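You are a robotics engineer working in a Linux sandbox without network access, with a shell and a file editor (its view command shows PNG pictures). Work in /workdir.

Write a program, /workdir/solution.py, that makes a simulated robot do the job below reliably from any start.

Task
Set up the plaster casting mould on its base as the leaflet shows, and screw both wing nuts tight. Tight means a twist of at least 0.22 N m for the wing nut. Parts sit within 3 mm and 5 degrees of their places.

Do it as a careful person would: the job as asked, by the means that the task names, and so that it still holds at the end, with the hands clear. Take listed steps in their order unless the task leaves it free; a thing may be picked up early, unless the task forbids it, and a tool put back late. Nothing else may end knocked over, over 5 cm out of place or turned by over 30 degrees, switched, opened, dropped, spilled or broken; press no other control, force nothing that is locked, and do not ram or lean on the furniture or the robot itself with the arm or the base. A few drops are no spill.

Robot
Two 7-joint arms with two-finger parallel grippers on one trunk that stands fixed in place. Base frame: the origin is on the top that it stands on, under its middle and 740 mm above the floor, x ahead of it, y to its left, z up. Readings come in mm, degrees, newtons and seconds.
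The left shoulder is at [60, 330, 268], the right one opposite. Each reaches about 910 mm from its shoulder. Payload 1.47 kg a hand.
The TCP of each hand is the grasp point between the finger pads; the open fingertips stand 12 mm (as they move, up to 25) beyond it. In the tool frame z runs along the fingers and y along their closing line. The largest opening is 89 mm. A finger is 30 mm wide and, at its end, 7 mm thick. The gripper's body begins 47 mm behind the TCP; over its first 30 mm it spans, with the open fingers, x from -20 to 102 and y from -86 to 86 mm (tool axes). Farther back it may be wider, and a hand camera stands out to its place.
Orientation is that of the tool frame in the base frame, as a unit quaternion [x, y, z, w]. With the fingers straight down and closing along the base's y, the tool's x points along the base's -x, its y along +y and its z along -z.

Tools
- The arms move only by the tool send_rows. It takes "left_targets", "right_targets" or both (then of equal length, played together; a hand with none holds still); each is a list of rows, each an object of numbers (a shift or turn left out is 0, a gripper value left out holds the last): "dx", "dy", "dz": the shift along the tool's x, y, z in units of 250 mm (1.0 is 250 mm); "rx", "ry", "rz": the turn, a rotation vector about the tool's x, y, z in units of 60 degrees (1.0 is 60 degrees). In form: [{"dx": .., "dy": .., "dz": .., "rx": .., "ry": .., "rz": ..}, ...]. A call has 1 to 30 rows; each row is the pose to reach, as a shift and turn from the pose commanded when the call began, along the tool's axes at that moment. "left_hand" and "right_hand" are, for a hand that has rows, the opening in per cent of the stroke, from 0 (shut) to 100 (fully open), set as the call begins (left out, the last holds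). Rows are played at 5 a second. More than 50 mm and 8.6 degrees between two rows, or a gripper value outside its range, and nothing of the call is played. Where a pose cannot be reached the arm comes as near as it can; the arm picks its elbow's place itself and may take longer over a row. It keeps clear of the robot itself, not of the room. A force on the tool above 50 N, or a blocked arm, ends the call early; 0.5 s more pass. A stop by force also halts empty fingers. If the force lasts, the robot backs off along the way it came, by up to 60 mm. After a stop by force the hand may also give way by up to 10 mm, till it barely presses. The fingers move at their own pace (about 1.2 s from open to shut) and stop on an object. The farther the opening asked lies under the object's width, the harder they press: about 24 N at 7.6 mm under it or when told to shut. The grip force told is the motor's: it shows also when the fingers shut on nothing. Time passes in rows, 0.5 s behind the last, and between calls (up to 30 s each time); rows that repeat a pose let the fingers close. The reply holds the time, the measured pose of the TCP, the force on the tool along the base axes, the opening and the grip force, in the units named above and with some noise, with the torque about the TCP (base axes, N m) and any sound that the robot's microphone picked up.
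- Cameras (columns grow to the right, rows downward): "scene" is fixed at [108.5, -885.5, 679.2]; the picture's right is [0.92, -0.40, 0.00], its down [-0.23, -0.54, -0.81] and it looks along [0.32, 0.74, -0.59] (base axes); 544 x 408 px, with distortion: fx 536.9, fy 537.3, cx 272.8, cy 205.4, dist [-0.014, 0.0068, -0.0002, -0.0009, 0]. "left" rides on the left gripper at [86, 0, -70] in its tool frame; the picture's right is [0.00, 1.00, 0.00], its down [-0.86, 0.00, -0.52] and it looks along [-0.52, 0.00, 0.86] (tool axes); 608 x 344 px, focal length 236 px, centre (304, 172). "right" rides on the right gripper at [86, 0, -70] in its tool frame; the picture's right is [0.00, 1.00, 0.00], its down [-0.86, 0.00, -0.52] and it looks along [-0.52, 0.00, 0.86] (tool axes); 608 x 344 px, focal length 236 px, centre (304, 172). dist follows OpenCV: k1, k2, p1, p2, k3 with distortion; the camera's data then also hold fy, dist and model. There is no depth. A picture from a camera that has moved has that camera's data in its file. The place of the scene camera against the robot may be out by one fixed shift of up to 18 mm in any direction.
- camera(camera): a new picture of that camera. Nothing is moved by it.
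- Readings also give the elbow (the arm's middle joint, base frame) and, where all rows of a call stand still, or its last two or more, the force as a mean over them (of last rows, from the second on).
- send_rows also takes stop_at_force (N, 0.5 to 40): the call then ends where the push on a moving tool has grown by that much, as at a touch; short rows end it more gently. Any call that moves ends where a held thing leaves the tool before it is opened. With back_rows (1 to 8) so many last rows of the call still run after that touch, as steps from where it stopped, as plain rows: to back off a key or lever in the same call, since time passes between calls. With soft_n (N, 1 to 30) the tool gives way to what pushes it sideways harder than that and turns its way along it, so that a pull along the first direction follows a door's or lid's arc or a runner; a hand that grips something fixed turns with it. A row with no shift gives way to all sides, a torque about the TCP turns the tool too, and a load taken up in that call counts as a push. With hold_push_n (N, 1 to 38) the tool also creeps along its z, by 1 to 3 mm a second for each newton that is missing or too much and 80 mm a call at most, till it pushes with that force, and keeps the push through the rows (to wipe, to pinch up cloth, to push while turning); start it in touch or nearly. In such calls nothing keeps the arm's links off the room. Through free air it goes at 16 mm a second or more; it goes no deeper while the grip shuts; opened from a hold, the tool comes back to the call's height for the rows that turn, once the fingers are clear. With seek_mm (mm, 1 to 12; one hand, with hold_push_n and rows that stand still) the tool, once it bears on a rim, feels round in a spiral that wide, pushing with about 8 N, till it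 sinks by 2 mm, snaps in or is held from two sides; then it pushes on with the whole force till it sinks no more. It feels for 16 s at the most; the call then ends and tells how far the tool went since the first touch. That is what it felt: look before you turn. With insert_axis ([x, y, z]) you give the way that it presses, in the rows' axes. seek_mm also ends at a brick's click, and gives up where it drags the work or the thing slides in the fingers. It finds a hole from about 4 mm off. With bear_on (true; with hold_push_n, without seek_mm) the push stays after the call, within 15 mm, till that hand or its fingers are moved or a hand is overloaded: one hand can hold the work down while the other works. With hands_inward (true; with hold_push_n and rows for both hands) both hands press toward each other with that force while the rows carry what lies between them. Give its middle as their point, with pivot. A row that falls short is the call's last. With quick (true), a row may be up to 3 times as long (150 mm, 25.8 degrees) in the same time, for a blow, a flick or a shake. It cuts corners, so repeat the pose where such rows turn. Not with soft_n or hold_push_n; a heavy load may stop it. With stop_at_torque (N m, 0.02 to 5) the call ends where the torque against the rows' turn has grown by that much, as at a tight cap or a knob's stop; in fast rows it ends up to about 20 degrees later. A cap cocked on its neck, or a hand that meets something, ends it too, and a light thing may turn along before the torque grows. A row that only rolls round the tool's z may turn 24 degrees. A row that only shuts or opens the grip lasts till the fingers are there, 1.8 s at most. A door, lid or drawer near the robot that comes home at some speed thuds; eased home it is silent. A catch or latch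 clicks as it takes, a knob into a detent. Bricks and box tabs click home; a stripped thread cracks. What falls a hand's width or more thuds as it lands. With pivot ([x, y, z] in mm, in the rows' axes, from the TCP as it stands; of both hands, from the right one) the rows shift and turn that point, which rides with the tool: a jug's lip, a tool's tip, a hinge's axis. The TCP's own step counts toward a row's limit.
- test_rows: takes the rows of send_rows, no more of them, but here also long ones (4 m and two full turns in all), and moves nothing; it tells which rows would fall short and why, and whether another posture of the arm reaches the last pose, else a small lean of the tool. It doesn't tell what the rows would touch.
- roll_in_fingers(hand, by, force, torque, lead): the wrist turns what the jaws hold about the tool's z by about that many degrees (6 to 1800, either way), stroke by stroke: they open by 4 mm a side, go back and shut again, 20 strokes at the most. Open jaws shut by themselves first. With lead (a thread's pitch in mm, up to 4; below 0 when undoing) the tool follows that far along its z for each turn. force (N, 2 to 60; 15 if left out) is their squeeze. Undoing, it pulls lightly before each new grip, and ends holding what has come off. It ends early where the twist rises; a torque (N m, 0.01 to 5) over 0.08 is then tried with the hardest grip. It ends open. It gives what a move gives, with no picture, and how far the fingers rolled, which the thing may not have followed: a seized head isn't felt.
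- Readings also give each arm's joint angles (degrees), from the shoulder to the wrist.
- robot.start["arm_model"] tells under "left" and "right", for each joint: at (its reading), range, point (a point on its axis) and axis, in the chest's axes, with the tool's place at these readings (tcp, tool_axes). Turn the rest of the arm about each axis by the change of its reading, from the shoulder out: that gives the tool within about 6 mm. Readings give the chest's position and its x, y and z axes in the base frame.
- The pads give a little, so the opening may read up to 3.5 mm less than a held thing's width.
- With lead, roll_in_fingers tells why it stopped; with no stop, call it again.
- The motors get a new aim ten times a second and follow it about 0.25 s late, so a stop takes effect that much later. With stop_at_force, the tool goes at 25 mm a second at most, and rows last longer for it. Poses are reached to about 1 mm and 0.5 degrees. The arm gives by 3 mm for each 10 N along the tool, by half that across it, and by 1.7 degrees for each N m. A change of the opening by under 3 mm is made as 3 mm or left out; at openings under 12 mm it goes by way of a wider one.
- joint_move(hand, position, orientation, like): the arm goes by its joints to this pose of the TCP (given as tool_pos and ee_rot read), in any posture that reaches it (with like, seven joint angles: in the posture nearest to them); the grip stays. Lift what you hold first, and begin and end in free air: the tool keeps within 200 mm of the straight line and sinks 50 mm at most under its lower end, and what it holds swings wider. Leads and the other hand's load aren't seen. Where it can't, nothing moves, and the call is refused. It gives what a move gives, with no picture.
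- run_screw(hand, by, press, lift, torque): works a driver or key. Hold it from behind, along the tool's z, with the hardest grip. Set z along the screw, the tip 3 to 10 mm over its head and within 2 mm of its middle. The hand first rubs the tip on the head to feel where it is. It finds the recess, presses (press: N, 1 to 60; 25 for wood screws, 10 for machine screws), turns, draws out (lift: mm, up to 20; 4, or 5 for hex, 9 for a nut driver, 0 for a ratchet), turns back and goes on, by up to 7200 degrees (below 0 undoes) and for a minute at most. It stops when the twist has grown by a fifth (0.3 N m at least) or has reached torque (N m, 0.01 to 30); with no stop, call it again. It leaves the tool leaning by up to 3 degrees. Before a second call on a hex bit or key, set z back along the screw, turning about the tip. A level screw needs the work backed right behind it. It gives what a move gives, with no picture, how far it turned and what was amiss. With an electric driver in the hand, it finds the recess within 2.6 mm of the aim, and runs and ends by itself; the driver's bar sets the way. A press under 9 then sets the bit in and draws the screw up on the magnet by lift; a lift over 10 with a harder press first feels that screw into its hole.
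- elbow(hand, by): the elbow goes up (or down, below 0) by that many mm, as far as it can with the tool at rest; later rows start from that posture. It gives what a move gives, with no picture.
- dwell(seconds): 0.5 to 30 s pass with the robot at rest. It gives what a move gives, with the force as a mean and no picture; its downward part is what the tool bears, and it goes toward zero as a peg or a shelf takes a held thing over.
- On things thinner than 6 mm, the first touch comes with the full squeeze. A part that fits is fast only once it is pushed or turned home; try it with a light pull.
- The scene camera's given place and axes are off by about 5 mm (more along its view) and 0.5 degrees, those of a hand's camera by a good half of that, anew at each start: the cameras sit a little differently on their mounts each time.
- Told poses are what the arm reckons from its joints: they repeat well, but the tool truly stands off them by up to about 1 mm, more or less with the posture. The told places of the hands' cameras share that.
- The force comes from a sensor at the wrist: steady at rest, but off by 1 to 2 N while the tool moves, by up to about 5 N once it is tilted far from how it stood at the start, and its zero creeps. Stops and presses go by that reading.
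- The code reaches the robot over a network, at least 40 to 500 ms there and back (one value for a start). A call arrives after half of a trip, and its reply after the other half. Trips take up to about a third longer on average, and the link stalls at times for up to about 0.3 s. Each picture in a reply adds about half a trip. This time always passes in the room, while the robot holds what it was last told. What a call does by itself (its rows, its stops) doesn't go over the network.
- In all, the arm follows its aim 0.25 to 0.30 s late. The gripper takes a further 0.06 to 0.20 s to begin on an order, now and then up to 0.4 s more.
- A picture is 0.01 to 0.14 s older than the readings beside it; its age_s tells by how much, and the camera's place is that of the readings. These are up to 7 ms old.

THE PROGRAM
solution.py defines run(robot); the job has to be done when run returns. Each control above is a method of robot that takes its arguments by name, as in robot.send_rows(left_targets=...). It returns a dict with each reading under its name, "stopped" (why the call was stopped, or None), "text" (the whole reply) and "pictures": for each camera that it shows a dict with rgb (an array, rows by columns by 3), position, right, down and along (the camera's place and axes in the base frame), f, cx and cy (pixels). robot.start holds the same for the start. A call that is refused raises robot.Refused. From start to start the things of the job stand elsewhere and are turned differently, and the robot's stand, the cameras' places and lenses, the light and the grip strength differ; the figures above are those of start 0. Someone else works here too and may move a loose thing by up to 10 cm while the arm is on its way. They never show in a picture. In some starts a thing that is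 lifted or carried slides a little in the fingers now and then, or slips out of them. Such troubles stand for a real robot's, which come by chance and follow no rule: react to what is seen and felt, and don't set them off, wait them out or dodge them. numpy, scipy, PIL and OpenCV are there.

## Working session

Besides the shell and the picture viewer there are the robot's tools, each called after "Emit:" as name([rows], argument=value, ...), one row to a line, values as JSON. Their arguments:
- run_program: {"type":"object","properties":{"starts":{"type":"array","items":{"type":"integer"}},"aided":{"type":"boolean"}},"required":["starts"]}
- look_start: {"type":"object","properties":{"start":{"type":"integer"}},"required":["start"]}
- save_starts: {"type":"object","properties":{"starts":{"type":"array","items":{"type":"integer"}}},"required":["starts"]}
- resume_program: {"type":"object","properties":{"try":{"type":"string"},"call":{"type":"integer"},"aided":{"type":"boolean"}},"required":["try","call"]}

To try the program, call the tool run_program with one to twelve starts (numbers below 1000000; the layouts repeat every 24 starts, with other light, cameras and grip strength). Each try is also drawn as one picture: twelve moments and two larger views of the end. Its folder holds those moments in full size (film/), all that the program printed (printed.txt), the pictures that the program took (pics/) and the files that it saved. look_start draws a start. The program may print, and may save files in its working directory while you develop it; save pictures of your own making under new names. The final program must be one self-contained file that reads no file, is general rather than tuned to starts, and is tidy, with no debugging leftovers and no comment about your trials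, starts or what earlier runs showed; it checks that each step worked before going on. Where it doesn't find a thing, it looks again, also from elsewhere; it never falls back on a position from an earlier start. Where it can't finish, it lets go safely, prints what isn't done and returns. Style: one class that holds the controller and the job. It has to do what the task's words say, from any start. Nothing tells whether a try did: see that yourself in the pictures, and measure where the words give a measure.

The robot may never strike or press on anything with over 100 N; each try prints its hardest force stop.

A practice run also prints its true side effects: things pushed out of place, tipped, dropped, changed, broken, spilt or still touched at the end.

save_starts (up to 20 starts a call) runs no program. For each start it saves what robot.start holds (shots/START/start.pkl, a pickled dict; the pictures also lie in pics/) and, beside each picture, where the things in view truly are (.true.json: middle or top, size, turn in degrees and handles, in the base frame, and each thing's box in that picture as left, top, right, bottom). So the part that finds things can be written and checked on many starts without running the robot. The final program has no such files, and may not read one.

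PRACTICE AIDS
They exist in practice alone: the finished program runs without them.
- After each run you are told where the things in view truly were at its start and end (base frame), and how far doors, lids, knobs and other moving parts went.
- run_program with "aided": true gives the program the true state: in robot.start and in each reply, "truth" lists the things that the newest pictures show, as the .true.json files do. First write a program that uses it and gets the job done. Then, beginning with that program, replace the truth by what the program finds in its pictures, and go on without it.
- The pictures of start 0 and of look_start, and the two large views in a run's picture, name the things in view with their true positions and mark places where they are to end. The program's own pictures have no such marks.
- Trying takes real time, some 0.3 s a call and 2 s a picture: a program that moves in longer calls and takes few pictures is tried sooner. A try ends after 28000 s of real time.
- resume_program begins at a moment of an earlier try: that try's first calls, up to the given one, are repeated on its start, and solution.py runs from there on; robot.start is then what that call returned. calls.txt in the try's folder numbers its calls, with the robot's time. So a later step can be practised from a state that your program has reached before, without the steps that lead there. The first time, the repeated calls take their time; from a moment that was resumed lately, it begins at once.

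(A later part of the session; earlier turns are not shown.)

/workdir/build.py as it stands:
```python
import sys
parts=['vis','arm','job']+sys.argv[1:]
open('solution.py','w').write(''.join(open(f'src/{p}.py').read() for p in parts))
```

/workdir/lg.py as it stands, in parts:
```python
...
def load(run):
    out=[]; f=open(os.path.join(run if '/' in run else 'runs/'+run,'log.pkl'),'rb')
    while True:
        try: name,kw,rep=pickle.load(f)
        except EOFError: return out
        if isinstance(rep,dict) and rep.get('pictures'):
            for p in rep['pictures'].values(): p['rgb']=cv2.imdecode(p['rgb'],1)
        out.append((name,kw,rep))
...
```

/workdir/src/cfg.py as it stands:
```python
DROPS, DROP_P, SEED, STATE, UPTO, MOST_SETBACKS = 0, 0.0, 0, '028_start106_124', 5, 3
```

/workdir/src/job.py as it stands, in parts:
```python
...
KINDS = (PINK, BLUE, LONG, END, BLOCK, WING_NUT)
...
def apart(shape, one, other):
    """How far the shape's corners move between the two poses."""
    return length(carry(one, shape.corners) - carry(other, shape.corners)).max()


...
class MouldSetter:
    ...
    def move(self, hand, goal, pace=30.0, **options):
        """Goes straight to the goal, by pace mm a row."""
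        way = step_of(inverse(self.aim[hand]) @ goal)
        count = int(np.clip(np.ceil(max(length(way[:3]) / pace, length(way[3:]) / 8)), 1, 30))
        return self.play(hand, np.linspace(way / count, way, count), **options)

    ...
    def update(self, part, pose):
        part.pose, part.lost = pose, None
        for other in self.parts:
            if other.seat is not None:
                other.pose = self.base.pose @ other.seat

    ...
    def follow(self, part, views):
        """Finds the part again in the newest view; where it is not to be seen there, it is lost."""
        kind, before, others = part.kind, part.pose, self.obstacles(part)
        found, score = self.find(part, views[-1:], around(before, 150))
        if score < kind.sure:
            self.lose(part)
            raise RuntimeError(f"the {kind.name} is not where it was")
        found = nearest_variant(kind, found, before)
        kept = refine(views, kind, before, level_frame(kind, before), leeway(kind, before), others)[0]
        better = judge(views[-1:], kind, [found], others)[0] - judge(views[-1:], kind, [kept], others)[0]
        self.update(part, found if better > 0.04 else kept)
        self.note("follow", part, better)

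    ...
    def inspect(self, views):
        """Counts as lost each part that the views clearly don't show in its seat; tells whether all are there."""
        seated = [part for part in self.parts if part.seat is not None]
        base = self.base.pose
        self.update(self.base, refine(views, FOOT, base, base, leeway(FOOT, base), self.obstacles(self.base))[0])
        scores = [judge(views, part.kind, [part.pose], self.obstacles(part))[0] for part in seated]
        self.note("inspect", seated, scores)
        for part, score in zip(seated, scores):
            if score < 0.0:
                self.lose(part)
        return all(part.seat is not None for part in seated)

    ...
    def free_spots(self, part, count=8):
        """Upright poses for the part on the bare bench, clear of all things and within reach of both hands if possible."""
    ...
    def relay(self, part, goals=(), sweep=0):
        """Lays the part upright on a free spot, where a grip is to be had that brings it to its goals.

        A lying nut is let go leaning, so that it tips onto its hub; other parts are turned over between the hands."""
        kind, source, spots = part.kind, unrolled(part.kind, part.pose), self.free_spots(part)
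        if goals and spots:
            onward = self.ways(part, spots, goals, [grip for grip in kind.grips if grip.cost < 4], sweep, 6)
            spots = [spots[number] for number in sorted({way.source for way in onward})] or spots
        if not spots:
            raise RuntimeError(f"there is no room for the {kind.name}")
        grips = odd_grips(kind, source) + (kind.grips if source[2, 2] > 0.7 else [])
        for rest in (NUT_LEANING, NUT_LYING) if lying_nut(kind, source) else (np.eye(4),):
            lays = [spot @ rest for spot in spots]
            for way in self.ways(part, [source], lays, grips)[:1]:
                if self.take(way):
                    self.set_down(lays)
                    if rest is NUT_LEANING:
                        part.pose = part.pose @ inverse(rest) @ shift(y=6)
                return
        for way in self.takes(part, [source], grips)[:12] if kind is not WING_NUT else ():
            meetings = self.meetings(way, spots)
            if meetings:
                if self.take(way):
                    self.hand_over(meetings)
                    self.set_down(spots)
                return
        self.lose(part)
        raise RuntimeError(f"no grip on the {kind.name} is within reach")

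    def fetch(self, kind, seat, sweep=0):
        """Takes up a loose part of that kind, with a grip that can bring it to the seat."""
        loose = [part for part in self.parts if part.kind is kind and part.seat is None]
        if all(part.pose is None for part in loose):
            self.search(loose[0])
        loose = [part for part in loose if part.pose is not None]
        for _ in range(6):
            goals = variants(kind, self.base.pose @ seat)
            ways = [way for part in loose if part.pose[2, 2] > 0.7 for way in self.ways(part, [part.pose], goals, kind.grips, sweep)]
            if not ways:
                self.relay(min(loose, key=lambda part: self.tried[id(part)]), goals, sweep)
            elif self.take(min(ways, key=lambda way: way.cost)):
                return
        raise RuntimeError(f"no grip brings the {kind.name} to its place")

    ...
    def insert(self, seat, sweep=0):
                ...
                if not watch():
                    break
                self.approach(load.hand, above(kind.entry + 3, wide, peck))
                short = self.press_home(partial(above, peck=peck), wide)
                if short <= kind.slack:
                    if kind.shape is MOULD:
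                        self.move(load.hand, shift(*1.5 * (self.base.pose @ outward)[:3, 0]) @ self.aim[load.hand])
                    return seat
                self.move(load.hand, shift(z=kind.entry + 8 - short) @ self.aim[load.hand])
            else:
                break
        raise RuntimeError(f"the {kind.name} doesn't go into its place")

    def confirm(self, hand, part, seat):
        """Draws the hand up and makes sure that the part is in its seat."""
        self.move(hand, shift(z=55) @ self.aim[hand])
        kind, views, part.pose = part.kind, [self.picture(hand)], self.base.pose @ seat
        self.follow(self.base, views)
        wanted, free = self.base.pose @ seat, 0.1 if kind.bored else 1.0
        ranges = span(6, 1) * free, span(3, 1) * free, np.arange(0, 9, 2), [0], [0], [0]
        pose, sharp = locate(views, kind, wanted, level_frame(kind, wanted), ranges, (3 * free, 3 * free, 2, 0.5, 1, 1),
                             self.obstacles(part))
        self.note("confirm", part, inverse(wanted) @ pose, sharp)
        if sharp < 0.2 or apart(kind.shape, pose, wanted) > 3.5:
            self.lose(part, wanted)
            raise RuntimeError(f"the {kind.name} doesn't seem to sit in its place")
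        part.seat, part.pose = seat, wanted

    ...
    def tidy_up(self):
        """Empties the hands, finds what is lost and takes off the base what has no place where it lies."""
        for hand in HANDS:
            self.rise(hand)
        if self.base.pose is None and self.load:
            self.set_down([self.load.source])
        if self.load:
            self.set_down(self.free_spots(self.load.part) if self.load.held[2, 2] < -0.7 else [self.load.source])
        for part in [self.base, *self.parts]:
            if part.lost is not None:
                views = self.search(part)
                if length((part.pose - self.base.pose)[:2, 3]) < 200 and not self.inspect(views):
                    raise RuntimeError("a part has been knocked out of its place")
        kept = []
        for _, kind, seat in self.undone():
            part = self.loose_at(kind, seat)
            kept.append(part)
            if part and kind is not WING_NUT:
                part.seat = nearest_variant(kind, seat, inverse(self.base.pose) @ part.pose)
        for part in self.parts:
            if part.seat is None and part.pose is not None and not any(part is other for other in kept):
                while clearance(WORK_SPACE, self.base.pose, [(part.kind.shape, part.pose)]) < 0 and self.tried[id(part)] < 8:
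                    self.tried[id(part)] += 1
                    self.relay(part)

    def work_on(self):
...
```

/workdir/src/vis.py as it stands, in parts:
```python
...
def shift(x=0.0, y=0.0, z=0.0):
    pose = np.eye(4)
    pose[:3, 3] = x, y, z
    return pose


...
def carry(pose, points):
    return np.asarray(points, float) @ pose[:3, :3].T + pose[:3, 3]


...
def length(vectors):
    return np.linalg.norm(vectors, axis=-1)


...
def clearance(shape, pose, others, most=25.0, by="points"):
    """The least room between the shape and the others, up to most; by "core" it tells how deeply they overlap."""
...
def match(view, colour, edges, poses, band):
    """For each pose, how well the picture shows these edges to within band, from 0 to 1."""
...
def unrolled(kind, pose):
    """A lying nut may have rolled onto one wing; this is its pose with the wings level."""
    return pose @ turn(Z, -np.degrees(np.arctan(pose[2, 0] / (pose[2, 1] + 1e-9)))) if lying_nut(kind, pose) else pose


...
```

```bash
cd /workdir && sed -n 340,650p src/vis.py; cat src/arm.py src/dev.py
```

```text
             for offset in (-band, band)]
    inner, outer = (sample(view.rgb, side) for side in sides)
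    contrast = np.clip(length(inner - outer) / (0.12 * length(inner + outer) + 4), 0, 1)
    inner, outer = (sample(colour_map(view, colour), side) for side in sides)
    good = colour_fit(inner, outer, outline, top) * np.maximum(contrast, inner - outer)
    return np.where(in_picture(view, sides[0], 0), good, 0.3) @ weight / len(weight)


def edge_offsets(view, colour, pixels, normals, outline, top, reach):
    """How many pixels along its normal each edge truly lies, and how sure that is. With no outline they are dark seams."""
    steps = np.arange(-reach - 2.0, reach + 2.01, 0.5)
    line = pixels[:, None] + steps[:, None] * normals[:, None]
    tangent = normals[:, None, ::-1] * (0.8, -0.8)
    light, likely = (sum(sample(image, line + k * tangent) for k in (-1, 0, 1)) / 3
                     for image in (view.light, colour_map(view, colour)))
    inner, outer, both = likely[:, :-8], likely[:, 8:], np.array([light ** (1 / GAMMA), light])
    if outline is None:
        slope, fits = length(both[:, :, :-6] + both[:, :, 6:]) - 2 * length(both[:, :, 3:-3]), inner * outer
    else:
        slope, fits = length(both[:, :, 4:-2] - both[:, :, 2:-4]), colour_fit(inner, outer, outline[:, None], top[:, None])
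    before, peak, after = slope[..., :-2], slope[..., 1:-1], slope[..., 2:]
    merit = (peak[1] >= before[1]) & (peak[1] > after[1]) & (peak[0] > 2.0)
    merit = merit * fits * peak[0] / (abs(peak[0]) + 10) * np.exp(-0.7 * (steps[4:-4] / reach) ** 2)
    best = np.arange(len(pixels)), merit.argmax(1)
    curve = np.minimum((before - 2 * peak + after)[1][best], -1e-6)
    return steps[4:-4][best[1]] + np.clip(0.25 * (before - after)[1][best] / curve, -0.5, 0.5), merit[best]


def edge_equations(view, colour, edges, pose, reach):
    """Pixel errors of the edges, their weights, and how a nudge of the part or of the camera changes them."""
    points, across, outline, top, weight = edges
    if len(points) < 5:
        return np.zeros(0), np.zeros(0), np.zeros(0), np.zeros((0, 6)), np.zeros((0, 6))
    local = carry(inverse(view.pose) @ pose, points)
    plane = across @ (view.pose[:3, :3].T @ pose[:3, :3]).T
    normals = unit(plane[:, :2])
    errors, sure = edge_offsets(view, colour, project(view, carry(pose, points)), normals, outline, top, reach)
    by_point = np.c_[normals, -(normals * local[:, :2]).sum(1) / local[:, 2]] * view.focal[0] / local[:, 2:]
    in_part = by_point @ view.pose[:3, :3].T @ pose[:3, :3]
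    by_part = np.c_[in_part, np.radians(np.cross(points, in_part))]
    by_camera = -np.c_[by_point, np.radians(np.cross(local, by_point))]
    sure = sure / (1 + (errors / (0.35 * reach)) ** 2) ** 2
    return errors, weight * sure, weight * np.sqrt(sure), by_part, by_camera


def all_equations(views, kind, pose, blockers, reach):
    equations = []
    for view in views:
        equations.append(edge_equations(view, kind.colour, edges_in_view(view, kind.shape, pose, blockers), pose, reach))
        if kind.shape is BASE:
            seams = SEAMS[unblocked(view, carry(pose, SEAMS), blockers)]
            across = unit(np.cross(Y, seams - carry(inverse(pose), view.pose[:3, 3])))
            equations.append(edge_equations(view, kind.colour, (seams, across, None, None, 1.0), pose, reach))
    return map(np.concatenate, zip(*equations))


def refine(views, kind, pose, frame, spread, blockers=(), reaches=(3, 3, 2, 1.5, 1.5)):
    """Fits the pose to the pictures' edges; spread tells how far it may well shift along and turn about the frame's axes.

    Also tells how sharply the pictures then show the edges in their places, from 0 to 1."""
    relative = inverse(pose) @ frame
    axes, total = relative[:3, :3], np.zeros(6)
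    freedom = np.block([[axes, np.radians(np.cross(relative[:3, 3], axes.T).T)], [0 * axes, axes]]) * spread
    for reach in reaches:
        errors, weights, sharp, by_part, _ = all_equations(views, kind, pose, blockers, reach)
        slopes = by_part @ freedom
        step = np.linalg.solve(slopes.T @ (slopes * weights[:, None]) + np.eye(6), slopes.T @ (errors * weights) - total)
        total += step
        pose = pose @ nudge(freedom @ step)
    return pose, sharp.sum() / (len(sharp) + 10)


def finger_edges(view):
    """The outline of the open fingers' ends, whose place on the tool is known."""
    edges = visible_edges(FINGER_ENDS, carry(inverse(view.tool), view.pose[:3, 3]), np.zeros(3), 0.8)
    chosen = edges[2] & (edges[0][:, 2] > fingertip(FULL_GAP) - np.where(edges[0][:, 0] > 0, 10, 27))
    return [values[chosen] for values in edges]


def finger_equations(view, reach):
    *fit, by_part, by_camera = edge_equations(view, "bench", finger_edges(view), view.tool, reach)
    return *fit, 0 * by_part, by_camera


def rough_misfit(views):
    """The shift of a camera against its told pose that best explains where its views show the open fingers."""
    shifts = nudge(grid(span(9, 1), span(9, 1), span(18, 2), [0], [0], [0]))
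    scores = [match(view, "bench", finger_edges(view), view.pose @ inverse(view.told @ shifts) @ view.tool, 0.8) for view in views]
    return shifts[np.sum(scores, 0).argmax()]


def calibrate(views, misfit, reaches, base=None):
    """Fits how one camera truly sits against its told pose to its views of the open fingers and, if given, of the base."""
    likely = np.array([10, 10, 1, 0.01, 0.01, 10, 3, 3, 6, 0.3, 0.3, 0.3])
    total = np.r_[np.zeros(6), step_of(misfit)] / likely
    for reach in reaches:
        for view in views:
            view.pose = view.told @ nudge((total * likely)[6:])
        equations = [finger_equations(view, reach) for view in views]
        if base:
            pose = base.pose @ nudge((total * likely)[:6])
            equations.append(all_equations(views, base.kind, pose, [(STUDS, pose)], reach))
        errors, weights, _, by_part, by_camera = map(np.concatenate, zip(*equations))
        slopes = np.c_[by_part, by_camera] * likely
        total += np.linalg.solve(slopes.T @ (slopes * weights[:, None]) + np.eye(12), slopes.T @ (errors * weights) - total)
    return nudge((total * likely)[6:])


def grid(*ranges):
    return np.stack(np.meshgrid(*ranges, indexing="ij"), -1).reshape(-1, len(ranges))


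def plan_map(views, colour, height, corner, size):
    """How well the views agree on the colour over a level plane, in cells of MAP_CELL from the corner on."""
    total, count = np.zeros(size[::-1], np.float32), np.zeros(size[::-1], np.float32)
    for view in views:
        lens = np.array([[view.focal[0], 0, view.centre[0], 0], [0, view.focal[1], view.centre[1], 0], [0, 0, 1, 0]])
        cells = np.array([[MAP_CELL, 0, corner[0]], [0, MAP_CELL, corner[1]], [0, 0, height], [0, 0, 1]])
        seen, likely = (cv2.warpPerspective(image, lens @ inverse(view.pose) @ cells, tuple(size),
                                            flags=cv2.INTER_LINEAR | cv2.WARP_INVERSE_MAP)
                        for image in (view.clear, view.clear * colour_map(view, colour)))
        total, count = total + likely, count + seen
    return total / (count + 0.05)


def template_cells(radius):
    """The places in the plan of a square template's cells."""
    half = int(radius / MAP_CELL)
    return grid(*[np.arange(-half, half + 1.0) * MAP_CELL] * 2)[:, ::-1].reshape(2 * half + 1, -1, 2)


def best_fits(plan, template, yaws, area, most, apart):
    """The level poses in the area at which the template fits best; plan(corner, size) gives the map."""
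    half = len(template) // 2
    size = (np.subtract(area[1], area[0]) / MAP_CELL).astype(int) + 2 * half + 1
    likely = plan(np.array(area[0]) - half * MAP_CELL, size)
    score, best_yaw = np.full(size[::-1] - 2 * half, -1.0), np.zeros(size[::-1] - 2 * half)
    for yaw in yaws:
        turned = cv2.warpAffine(np.float32(template), cv2.getRotationMatrix2D((half, half), -yaw, 1), template.shape)
        fit = cv2.matchTemplate(likely, turned, cv2.TM_CCORR)
        best_yaw[fit > score], score = yaw, np.maximum(fit, score)
    poses = []
    while len(poses) < most and score.max() > 0.15:
        row, column = np.unravel_index(score.argmax(), score.shape)
        poses.append(shift(*np.add(area[0], (column * MAP_CELL, row * MAP_CELL))) @ turn(Z, best_yaw[row, column]))
        cv2.circle(score, (int(column), int(row)), int(apart / MAP_CELL), -1.0, -1)
    return poses


def propose(views, kind, rest, area, most):
    """The likeliest poses of a part that lies in the area as rest does, anywhere and turned any way."""
    rest = shift(*-carry(rest, kind.shape.middle)[:2]) @ rest
    corners = carry(rest, kind.shape.corners)
    cells = template_cells(length(corners[:, :2]).max() + 12)
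    heights = np.linspace(corners[:, 2].min() + 1, corners[:, 2].max() - 1.7, 5)
    cuts = [depth_in(kind.shape, carry(inverse(rest), np.insert(cells.reshape(-1, 2), 2, height, 1))) for height in heights]
    best = np.argmax([(cut > -0.3).sum() * (100 + height) for cut, height in zip(cuts, heights)])
    cut = cuts[best].reshape(len(cells), -1)
    inside, around = cut > -0.3, (cut < -1.5) & (cut > -9)
    symmetric = depth_in(kind.shape, carry(inverse(rest) @ turn(Z, 180), corners)).min() > -1
    yaws = np.linspace(0, 360, 2 * int(np.clip(0.65 * len(cells), 15, 60)), endpoint=False)
    places = best_fits(partial(plan_map, views, kind.top_colour, heights[best]), inside / inside.sum() - around / around.sum(),
                       yaws[:len(yaws) // 2] if symmetric else yaws, area, most, 20)
    return [place @ turn(Z, flip) @ rest for place in places for flip in ((0,) if symmetric else (0, 180))]


def find_leaflets(views):
    """The leaflets lean back from a straight foot, white against the bench, at the far side of the work."""
    def plan(corner, size):
        return plan_map(views, "white", 0, corner, size) - plan_map(views, "bench", 0, corner, size)
    x, y = template_cells(214).transpose(2, 0, 1)
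    strip = (abs(x) < 13) & (abs(y) < 210)
    return best_fits(plan, strip * (np.sign(x) + 0.5) / strip.sum() / 2, range(-20, 21, 2), ((380, -560), (680, 640)), 2, 400)


def judge(views, kind, poses, blockers=(), pixels=1.5):
    """How well the views bear out that the part is there, from 0 to 1, for poses that lie near the first."""
    scores, weights = [np.zeros(len(poses))], [2.0]
    for view in views:
        edges = edges_in_view(view, kind.shape, poses[0], blockers)
        if len(edges[0]) >= 10:
            band = pixels * length(carry(poses[0], edges[0]) - view.pose[:3, 3]).mean() / view.focal[0]
            scores.append(match(view, kind.colour, edges, np.asarray(poses), band))
            weights.append(min(len(edges[0]), 60) / band)
    return np.average(scores, 0, weights)


def locate(views, kind, pose, frame, ranges, spread, blockers=(), starts=3):
    """The sharpest fit, begun from the likeliest of the nudges that the six ranges span in the frame's axes."""
    steps = grid(*ranges)
    poses = frame @ nudge(steps) @ inverse(frame) @ pose
    scale = np.repeat([1, min(kind.shape.radius / 60, 1)], 3)
    steps = steps * scale
    scores, fits = judge(views, kind, [pose, *poses], blockers)[1:] - 0.002 * length(steps), []
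    while len(fits) < starts and scores.max() > -1:
        best = scores.argmax()
        fit, sharp = refine(views, kind, poses[best], frame, spread, blockers)
        change = step_of(inverse(frame) @ fit @ inverse(pose) @ frame) * scale
        fits.append((fit, sharp - 0.004 * length(change)))
        scores[length(steps - steps[best]) < 3] = -1
    return max(fits, key=lambda fit: fit[1])


def known_depth(view, things):
    """For every second pixel, how far ahead the nearest of the things lies."""
    rows, columns = view.clear[::2, ::2].shape
    rays = np.c_[(2 * grid(range(rows), range(columns))[:, ::-1] - view.centre) / view.focal, np.ones(rows * columns)]
    depth = np.full(len(rays), 1e4, np.float32)
    for shape, pose in things:
        eye, targets = carry(inverse(pose), view.pose[:3, 3]), carry(inverse(pose) @ view.pose, rays)
        near = length(np.cross(unit(targets - eye), shape.middle - eye)) < shape.radius
        depth[near] = np.minimum(depth[near], cast(shape, eye, targets[near])[0])
    return depth.reshape(rows, columns)


def hunt(views, kind, area, others, alike, most=5):
    """The poses, tilted any way, in which the part best covers its colour in all views; alike are things of that colour."""
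    layers = []
    for view in views:
        explained = cv2.resize(np.float32(known_depth(view, alike) < 1e4), view.clear.shape[::-1])
        likely = colour_map(view, kind.colour)
        inner = np.clip(2 * cv2.GaussianBlur(likely, (0, 0), 2.5) - 1, 0, 1)
        likely = cv2.dilate(likely, np.ones((3, 3))) * (1 - 0.3 * inner) * (1 - 0.45 * cv2.dilate(explained, np.ones((5, 5))))
        layers.append((view, cv2.GaussianBlur(likely, (0, 0), 0.7), known_depth(view, [*others, *view.blockers])))

    def cover(points):
        total, count = 0.0, 0.0
        for view, likely, depth in layers:
            pixels = project(view, points)
            seen = in_picture(view, pixels) & ((points - view.pose[:3, 3]) @ view.pose[:3, 2] < sample(depth, pixels / 2) + 1.5)
            total, count = total + seen * sample(likely, pixels), count + seen
        return ((total + 0.2) / (count + 1) * np.clip(1.5 + points[..., 2] / 4, 0, 1)).mean(1)

    random, shape = np.random.default_rng(0), kind.shape
    outline = (shape.points - shape.middle)[random.permutation(len(shape.points))[:60]]
    places = random.uniform((*area[0], 0), (*area[1], 95), (30000, 10, 3))
    scores = np.concatenate([cover(block[:, None]) for block in places.transpose(1, 0, 2)])
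    places = places.transpose(1, 0, 2).reshape(-1, 3)[np.argsort(-scores)[:3000]]
    turns, scores = Rotation.random(len(places), random), np.zeros(len(places))
    for step in np.geomspace(shape.radius / 3, 0.5, 70):
        size = step * random.uniform(0, 1, (len(places), 1))
        new_places = places + size * random.normal(size=places.shape)
        new_turns = turns * Rotation.from_rotvec(size * random.normal(size=places.shape) / outline.std(0) / 3)
        new_scores = cover(outline @ new_turns.as_matrix().transpose(0, 2, 1) + new_places[:, None])
        both = np.r_[scores, new_scores]
        kept = np.arange(len(scores)) + len(scores) * (new_scores > scores)
        kept = kept[np.argsort(-both[kept])[:int(0.96 * len(kept)) + 10]]
        places, turns, scores = np.r_[places, new_places][kept], Rotation.concatenate([turns, new_turns])[kept], both[kept]
    poses = []
    for place, rotation in zip(places, turns):
        pose = nudge(np.r_[place, rotation.as_rotvec(degrees=True)]) @ shift(*-shape.middle)
        points = carry(pose, shape.core)
        if len(poses) < most and all((depth_in(shape, carry(inverse(other), points)) > 0).mean() < 0.75 for other in poses):
            poses.append(pose)
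    return poses


def locate_fallen(views, kind, pose, blockers):
    """The pose that fits the views best, near the given one or near one of its half turns."""
    random, middle = np.random.default_rng(0), shift(*kind.shape.middle)
    spread = kind.shape.points.var(0)
    scale = np.r_[1, 1, 1, np.degrees(1 / np.sqrt(spread.sum() - spread))]
    for pixels in np.geomspace(min(kind.shape.radius / 7, 6), 1.5, 6):
        for _ in range(2):
            steps = random.normal(size=(150, 6)) * scale * pixels * 0.7
            scores = judge(views, kind, [pose, *pose @ middle @ nudge(steps) @ inverse(middle)], blockers, pixels)[1:]
            pose = pose @ middle @ nudge(steps[np.argsort(-scores)[:12]].mean(0)) @ inverse(middle)
        turned = [pose @ middle @ turn(axis, 180) @ inverse(middle) for axis in (0 * X, X, Y, Z)]
        pose = max(turned, key=lambda pose: judge(views, kind, [pose], blockers, pixels)[0])
    return refine(views, kind, pose, pose @ middle, (5, 5, 5, 10, 10, 10), blockers)[0]


def span(most, step):
    return np.arange(-most, most + step / 2, step)


def level_frame(kind, pose):
    return shift(*carry(pose, kind.shape.middle)) @ turn(Z, heading(pose))


def lying_nut(kind, pose):
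    return kind.shape is NUT and pose[2, 2] < 0.6 and abs(pose[2, 0]) < 0.5


def unrolled(kind, pose):
    """A lying nut may have rolled onto one wing; this is its pose with the wings level."""
    return pose @ turn(Z, -np.degrees(np.arctan(pose[2, 0] / (pose[2, 1] + 1e-9)))) if lying_nut(kind, pose) else pose


def leeway(kind, pose):
    """How far a resting part may well be from where it is thought to be, along and about its level axes."""
    return 10, 10, 0.1, 0.05, 10 if lying_nut(kind, pose) else 0.05, 10


def locate_resting(views, kind, pose, blockers):
    """The pose near the given one that fits the views best, for a part that rests on something level."""
    ranges = span(12, 1), span(3, 1), [0], [0], [0], span(3, 1) * 60 / kind.shape.radius
    if lying_nut(kind, pose):
        ranges = span(4, 1), span(4, 1), [0], [0], span(20, 10), span(12, 4)
    return locate(views, kind, unrolled(kind, pose), level_frame(kind, pose), ranges, leeway(kind, pose), blockers)[0]


def locate_held(view, kind, pose, width):
    """The pose of a part between the fingers; it is taken to have slid down only where the picture clearly says so."""
    kind = Record(colour=kind.colour, shape=SQUEEZED_MOULD if kind.shape is MOULD else kind.shape)
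    pads = view.tool @ shift(z=fingertip(width) - 8)
    pose, sharp = locate([view], kind, pose, pads, (span(2, 0.5), span(1.5, 0.3), [0], [0], [0], span(1, 0.5)),
                         (2, 1, 0.3, 0.05, 0.2, 0.5), starts=1)
    slid, sharper = locate([view], kind, pose, pads, (span(12, 0.8), [0], np.arange(-2, 13, 2), [0], span(18, 2), [0]),
                           (10, 1, 10, 0.05, 10, 0.5), starts=5)
    return slid if sharper > sharp + 0.03 and carry(slid, kind.shape.middle)[2] < carry(pose, kind.shape.middle)[2] + 0.3 else pose


# ---------------------------------------------------------------- the arms

HANDS = ("left", "right")
DOWN = turn(Y, 180)
POSTURE_SEEDS = ((0, 0, 70), (40, 0, 70), (-40, 0, 70), (0, 100, 40), (0, -100, 40))


def make_arm(start, hand):
    model = start["arm_model"][hand]
    chest, tool = shift(*start["chest position"]), shift(*model["tcp"])
    chest[:3, :3], tool[:3, :3] = np.transpose(start["chest axes"]), np.transpose(model["tool_axes"])
    return Record(points=carry(chest, model["point"]), axes=unit(np.array(model["axis"]) @ chest[:3, :3].T),
                  at=np.array(model["at"]), limits=np.array(model["range"]), tool=chest @ tool)


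def chain(arm, angles):
    """For each row of joint angles: a point on each joint's axis, the axes, and the tool's pose."""
    pose, points, axes = np.tile(np.eye(4), (len(angles), 1, 1)), [], []
    for point, axis, change in zip(arm.points, arm.axes, (angles - arm.at).T):
        points.append(pose[:, :3, :3] @ point + pose[:, :3, 3])
        axes.append(pose[:, :3, :3] @ axis)
        pose[:, :3, :3] = pose[:, :3, :3] @ Rotation.from_rotvec(np.outer(np.radians(change), axis)).as_matrix()
        pose[:, :3, 3] = points[-1] - pose[:, :3, :3] @ point
    return np.stack(points, 1), np.stack(axes, 1), pose @ arm.tool


def solve_joints(arm, tools, angles):
    """Joint angles for the tool poses, with the third joint kept as it is, and how strained each posture is."""
    for _ in range(22):
        points, axes, reached = chain(arm, angles)
        twist = Rotation.from_matrix(tools[:, :3, :3] @ reached[:, :3, :3].transpose(0, 2, 1)).as_rotvec()
        miss = np.c_[(tools - reached)[:, :3, 3] / 300, twist]
        slopes = np.concatenate([np.cross(axes, reached[:, None, :3, 3] - points) / 300, axes], 2)
        slopes[:, 2] = 0
        step = (slopes @ np.linalg.solve(slopes.transpose(0, 2, 1) @ slopes + 0.002 * np.eye(6), miss[..., None]))[..., 0]
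        angles = angles + np.degrees(step) * 0.5 / np.maximum(abs(step).max(1, keepdims=True), 0.5)
    angles = wrap(angles + [0, 0, 0, -90, 0, 0, 0]) + [0, 0, 0, 90, 0, 0, 0]
    spare = np.c_[arm.limits[:, 1] - angles, angles - arm.limits[:, 0], (angles[:, 3] - 40) / 2, abs(angles[:, 5]) - 6]
    spare[:, 3] += 7 - abs(angles[:, 2]) / 10  # the arm folds this much further by swinging its elbow aside
    strain = (np.clip(1 - spare / 14, 0, None) ** 2).sum(1) * 5 + abs(angles[:, 2]) / 20 + abs(angles[:, 4]) / 200
    strain += angles[:, 5] < 0
    return angles, np.where((length(miss) < 0.01) & (spare.min(1) > 2.5), strain, np.inf)


def postures(arm, *stages):
    """The easiest posture for each list of tool poses, of which each stage is reached from the one before."""
    stages = [np.repeat(tools, len(POSTURE_SEEDS), 0) for tools in stages]
    wrists = stages[0][:, :3, 3] - 220 * stages[0][:, :3, 2] - arm.points[0]
    angles = np.tile([0.0, 0, 0, 110, 0, 0, 0], (len(wrists), 1))
    angles[:, [2, 4, 5]] = np.tile(POSTURE_SEEDS, (len(wrists) // len(POSTURE_SEEDS), 1))
    angles[:, 0] = np.degrees(np.arctan2(wrists[:, 1], wrists[:, 0])) * np.sign(arm.axes[0, 2]) - 0.7 * angles[:, 2]
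    _, axes, reached = chain(arm, angles)
    sine = (np.cross(reached[:, :3, 1], stages[0][:, :3, 1]) * axes[:, 6]).sum(1)
    angles[:, 6] = np.degrees(np.arctan2(sine, (reached[:, :3, 1] * stages[0][:, :3, 1]).sum(1)))
    total = 0.0
    for number, tools in enumerate(stages):
        solved, strain = solve_joints(arm, tools, angles)
        total = total + strain + np.where((number > 0) & (abs(solved - angles).max(1) > 60), np.inf, 0)
        angles = solved
    best = total.reshape(-1, len(POSTURE_SEEDS)).argmin(1) + np.arange(0, len(total), len(POSTURE_SEEDS))
    return angles[best], total[best]


# ================= development hooks
import pickle as _pk, time as _time, sys as _sys
np.set_printoptions(precision=2, suppress=True, linewidth=200)
class Tap:
    """records every call and reply"""
    def __init__(s, robot):
        s.r = robot; s.start = robot.start; s.Refused = robot.Refused; s.f = open('log.pkl', 'wb'); s.n = 0; s.truth = robot.start.get('truth')
        s.dump(('start', {}, robot.start))
    def dump(s, rec):
        name, kw, rep = rec
        if isinstance(rep, dict) and rep.get('pictures'):
            rep = dict(rep, pictures={c: dict(p, rgb=cv2.imencode('.png', p['rgb'])[1]) for c, p in rep['pictures'].items()})
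        _pk.dump((name, kw, rep), s.f); s.f.flush()
    def __getattr__(s, name):
        def call(**kw):
            try: rep = getattr(s.r, name)(**kw)
            except s.Refused as e:
                print('   REFUSED', name, e); s.dump((name, kw, str(e))); raise
            if name != 'test_rows': s.n += 1
            s.dump((name, kw, rep))
            if name == 'camera': s.truth = rep.get('truth')
            odd = [l for l in rep['text'].split('\n') if not l.startswith(('left_', 'right_', 'chest', 't:', 'left joints', 'right joints'))
                   and 'stops so far' not in l and 'changed by as much' not in l and 'grew by the amount' not in l] if name != 'camera' else []
            if odd: print('   #%d t=%s' % (s.n, rep.get('t')), name, [o[:230] for o in odd])
            return rep
        return call
```

```bash
cd /workdir && ls runs | tail -30; grep -h "follow" runs/02[78]*/log.txt | awk '{for(i=1;i<=NF;i++) if($i ~ /\]$/){print $(i+1), $0; break}}' | sort -rn | head -24 | cut -c1-150
```

```text
019_start12
020_start1
021_start5
022_start5
023_start5
024_start46
025_start1
025_start12
025_start5
025_start8
026_start12
026_start8
027_start100
027_start101
027_start102
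027_start103
027_start105
027_start106
027_start107
027_start109
028_start103
028_start106
028_start110
028_start111
028_start112
028_start113
028_start124
028_start126
029_start106
030_start106
0.84 #39    follow [228.5 167.1   0.  107.7] 0.84 blue mould [0.86 0.43 0.34]
0.84 #38    follow [215.4  90.6   0.  166.7] 0.84 blue mould [0.89 0.89 0.72]
0.81 #38    follow [209.7 267.4   0.   90.3] 0.81 blue mould [0.91 0.69 0.67]
0.55 #640    follow [ 513.9 -631.6   -0.   144.6] 0.55 clamp [0.61 0.57 0.4 ]
0.46 #417    follow [319.2  19.4  -0.   -0.4] 0.46 wing nut [0.81 0.81]
0.42 #214    follow [ 205.9 -146.9    0.5  166.4] 0.42 base [0.74 0.3  0.13]
0.38 #380    follow [ 343.5  107.5   -0.  -135.4] 0.38 wing nut [0.76 0.76 0.45]
0.34 #239    follow [387.5 -15.3   0.    0.6] 0.34 wing nut [0.75 0.75 0.46]
0.32 #439    follow [ 440.2  149.6   -0.  -179.2] 0.32 wing nut [0.69 0.69 0.41]
0.32 #368    follow [388.1 -16.   -0.    7.4] 0.32 wing nut [0.72 0.66 0.41]
0.31 #53    follow [ 224.6 -135.9    0.1    3.3] 0.31 base [0.74 0.46 0.45]
0.30 #642    follow [ 518.7 -627.9    0.   143.7] 0.30 clamp [0.59 0.53 0.52]
0.30 #396    follow [ 224.3 -139.8    0.4    1.7] 0.30 base [0.75 0.33 0.24]
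0.30 #257    follow [355.8  13.6   0.   -0.8] 0.30 wing nut [0.74 0.72 0.46]
0.30 #240    follow [393.5  45.    0.   44.9] 0.30 wing nut [0.71 0.71 0.46]
0.28 #305    follow [444.5  32.8   0.   44.6] 0.28 wing nut [0.64 0.64 0.44]
0.26 #266    follow [393.9  74.2  -0.  -75. ] 0.26 wing nut [0.78 0.77 0.62]
0.25 #69    follow [350.8 103.8   0.    5.6] 0.25 pink mould [0.89 0.87 0.57]
0.25 #278    follow [330.8  -2.2   0.  164. ] 0.25 wing nut [0.74 0.58 0.55]
0.25 #128    follow [ 272.2 -314.7    0.3   93. ] 0.25 base [0.67 0.32 0.31]
0.23 #539    follow [ 239.3    6.1    0.  -106.9] 0.23 wing nut [0.74 0.53 0.52]
0.23 #497    follow [309.7  77.2  -0.  -75.2] 0.23 wing nut [0.72 0.71]
0.23 #412    follow [330.2   2.3   0.    0.5] 0.23 wing nut [0.74 0.74 0.59]
0.23 #407    follow [273.2 111.9  -0.  -91.8] 0.23 wing nut [0.7  0.7  0.46]
```

```bash
cd /workdir && cat sh.sh
```

```text
#!/bin/bash
# compact log
grep -v -E "follow|^#[0-9]+ find|^  File|^    |Traceback" runs/$1/log.txt | grep -v -E "held \[( *-?0\.[0-9 ]?)+\]" | sed -E 's/ +/ /g; s/\[-?[0-9.]+, -?[0-9.]+, -?[0-9.]+\]$//; s/ grip \[/ [/; s/ t [0-9.]+$//' | cut -c1-150 | awk '{ if ($0 ~ /^TAKE/) printf "\n%s", $0; else printf " | %s", $0 } END {print ""}' | sed -E 's/ short//g; s/CONFIRM [a-z ]+/OK/g' | cut -c1-${2:-700}
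```

```bash
cd /workdir && cat > t55.py <<'E'
import re,glob,sys,numpy as np
for f in sorted(sum([glob.glob('runs/%s*/log.txt'%p) for p in sys.argv[1:]],[])):
    last=None
    for l in open(f):
        m=re.match(r'#(\d+) +follow \[(.*?)\] (-?[\d.]+) base (.*)',l)
        if m:
            p=np.array(m[2].split(),float)
            if last is not None and np.hypot(*(p-last)[:2])>4: print(f.split('/')[1],l.strip()[:100],'jump %.0f'%np.hypot(*(p-last)[:2]))
            last=p
E
python t55.py 027 028 | head -30
```

```text
028_start111 #50    follow [ 240.4 -184.6    0.1  -86.5] 0.09 base [0.94 0.87 0.69] jump 51
028_start111 #53    follow [ 224.6 -135.9    0.1    3.3] 0.31 base [0.74 0.46 0.45] jump 51
```

```bash
cd /workdir && python - <<'E'
import re
p='src/job.py'; s=open(p).read()
def rep(a,b):
    global s
    assert s.count(a)==1,(s.count(a),a)
    s=s.replace(a,b)
rep("""        self.update(part, found if better > 0.04 else kept)
""","""        self.update(part, found if better > (0.04 if apart(kind.shape, found, before) < 20 else 0.17) else kept)
""")
rep("""                self.relay(min(loose, key=lambda part: self.tried[id(part)]), goals, sweep)
""","""                self.relay(min(loose, key=lambda part: self.tried[id(part)]), goals, sweep)
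""")
rep("""        kind, source, spots = part.kind, unrolled(part.kind, part.pose), self.free_spots(part)
""","""        kind, source, spots = part.kind, unrolled(part.kind, part.pose), self.free_spots(part)
        self.tried[id(part)] += 1
        later = [(other.kind.shape, other.pose) for other in self.parts
                 if other.seat is not None and KINDS.index(other.kind) > KINDS.index(kind)]
        if clearance(kind.shape, shift(z=12) @ source, later) < -2:
            raise RuntimeError(f"the {kind.name} is out of its place, and other parts hold it down")
""")
rep("""                    self.tried[id(part)] += 1
                    self.relay(part)
""","""                    self.relay(part)
""")
rep("""                self.move(load.hand, shift(z=kind.entry + 8 - short) @ self.aim[load.hand])
""","""                self.move(load.hand, shift(z=kind.entry + 8 - short) @ self.aim[load.hand])
                views.clear()
""")
rep("""        if sharp < 0.2 or apart(kind.shape, pose, wanted) > 3.5:
""","""        off = carry(pose, kind.shape.corners) - carry(wanted, kind.shape.corners)
        if sharp < 0.2 or length(off * (0.7, 0.7, 1)).max() > 3.5:
""")
rep("            if score < 0.0:\n","            if score < 0.38:\n")
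open(p,'w').write(s)
E
grep -n "views\[1:\]" src/job.py; echo "DROPS, DROP_P, SEED, STATE, UPTO = 0, 0.0, 0, None, 11" > src/cfg.py; python build.py dev cfg main; python -c "import solution"; grep -h INSPECT runs/02[78]*/log.txt | cut -c1-120
```

```text
624:            views[1:] = [self.look_at_load()]
#527 INSPECT [0.74 0.76 0.76 0.82 0.73 0.68 0.75 0.79 0.82 0.69 0.67]
#287 INSPECT [0.81 0.76 0.42 0.53 0.54 0.69]
#585 INSPECT [0.93 0.89 0.81 0.89 0.81 0.79 0.75 0.86 0.74 0.75]
#747 INSPECT [0.9  0.85 0.77 0.82 0.8  0.76 0.72 0.82 0.35 0.79 0.77]
#191 INSPECT [0.89 0.86 0.76 0.76]
#532 INSPECT [0.87 0.82 0.79 0.75 0.86 0.75 0.76 0.81 0.81 0.7  0.73]
#389 INSPECT [0.88 0.82 0.8  0.75 0.82 0.75 0.75 0.75 0.84 0.7 ]
#512 INSPECT [0.89 0.83 0.85 0.75 0.77 0.72 0.74 0.82 0.79 0.73 0.77]
#465 INSPECT [0.84 0.85 0.74 0.69 0.75 0.68 0.74 0.84 0.31 0.73]
#477 INSPECT [0.87 0.92 0.76 0.66 0.85 0.7  0.77 0.86 0.33 0.72]
#618 INSPECT [0.85 0.85 0.72 0.73 0.81 0.7  0.67 0.79 0.29 0.72 0.73]
```

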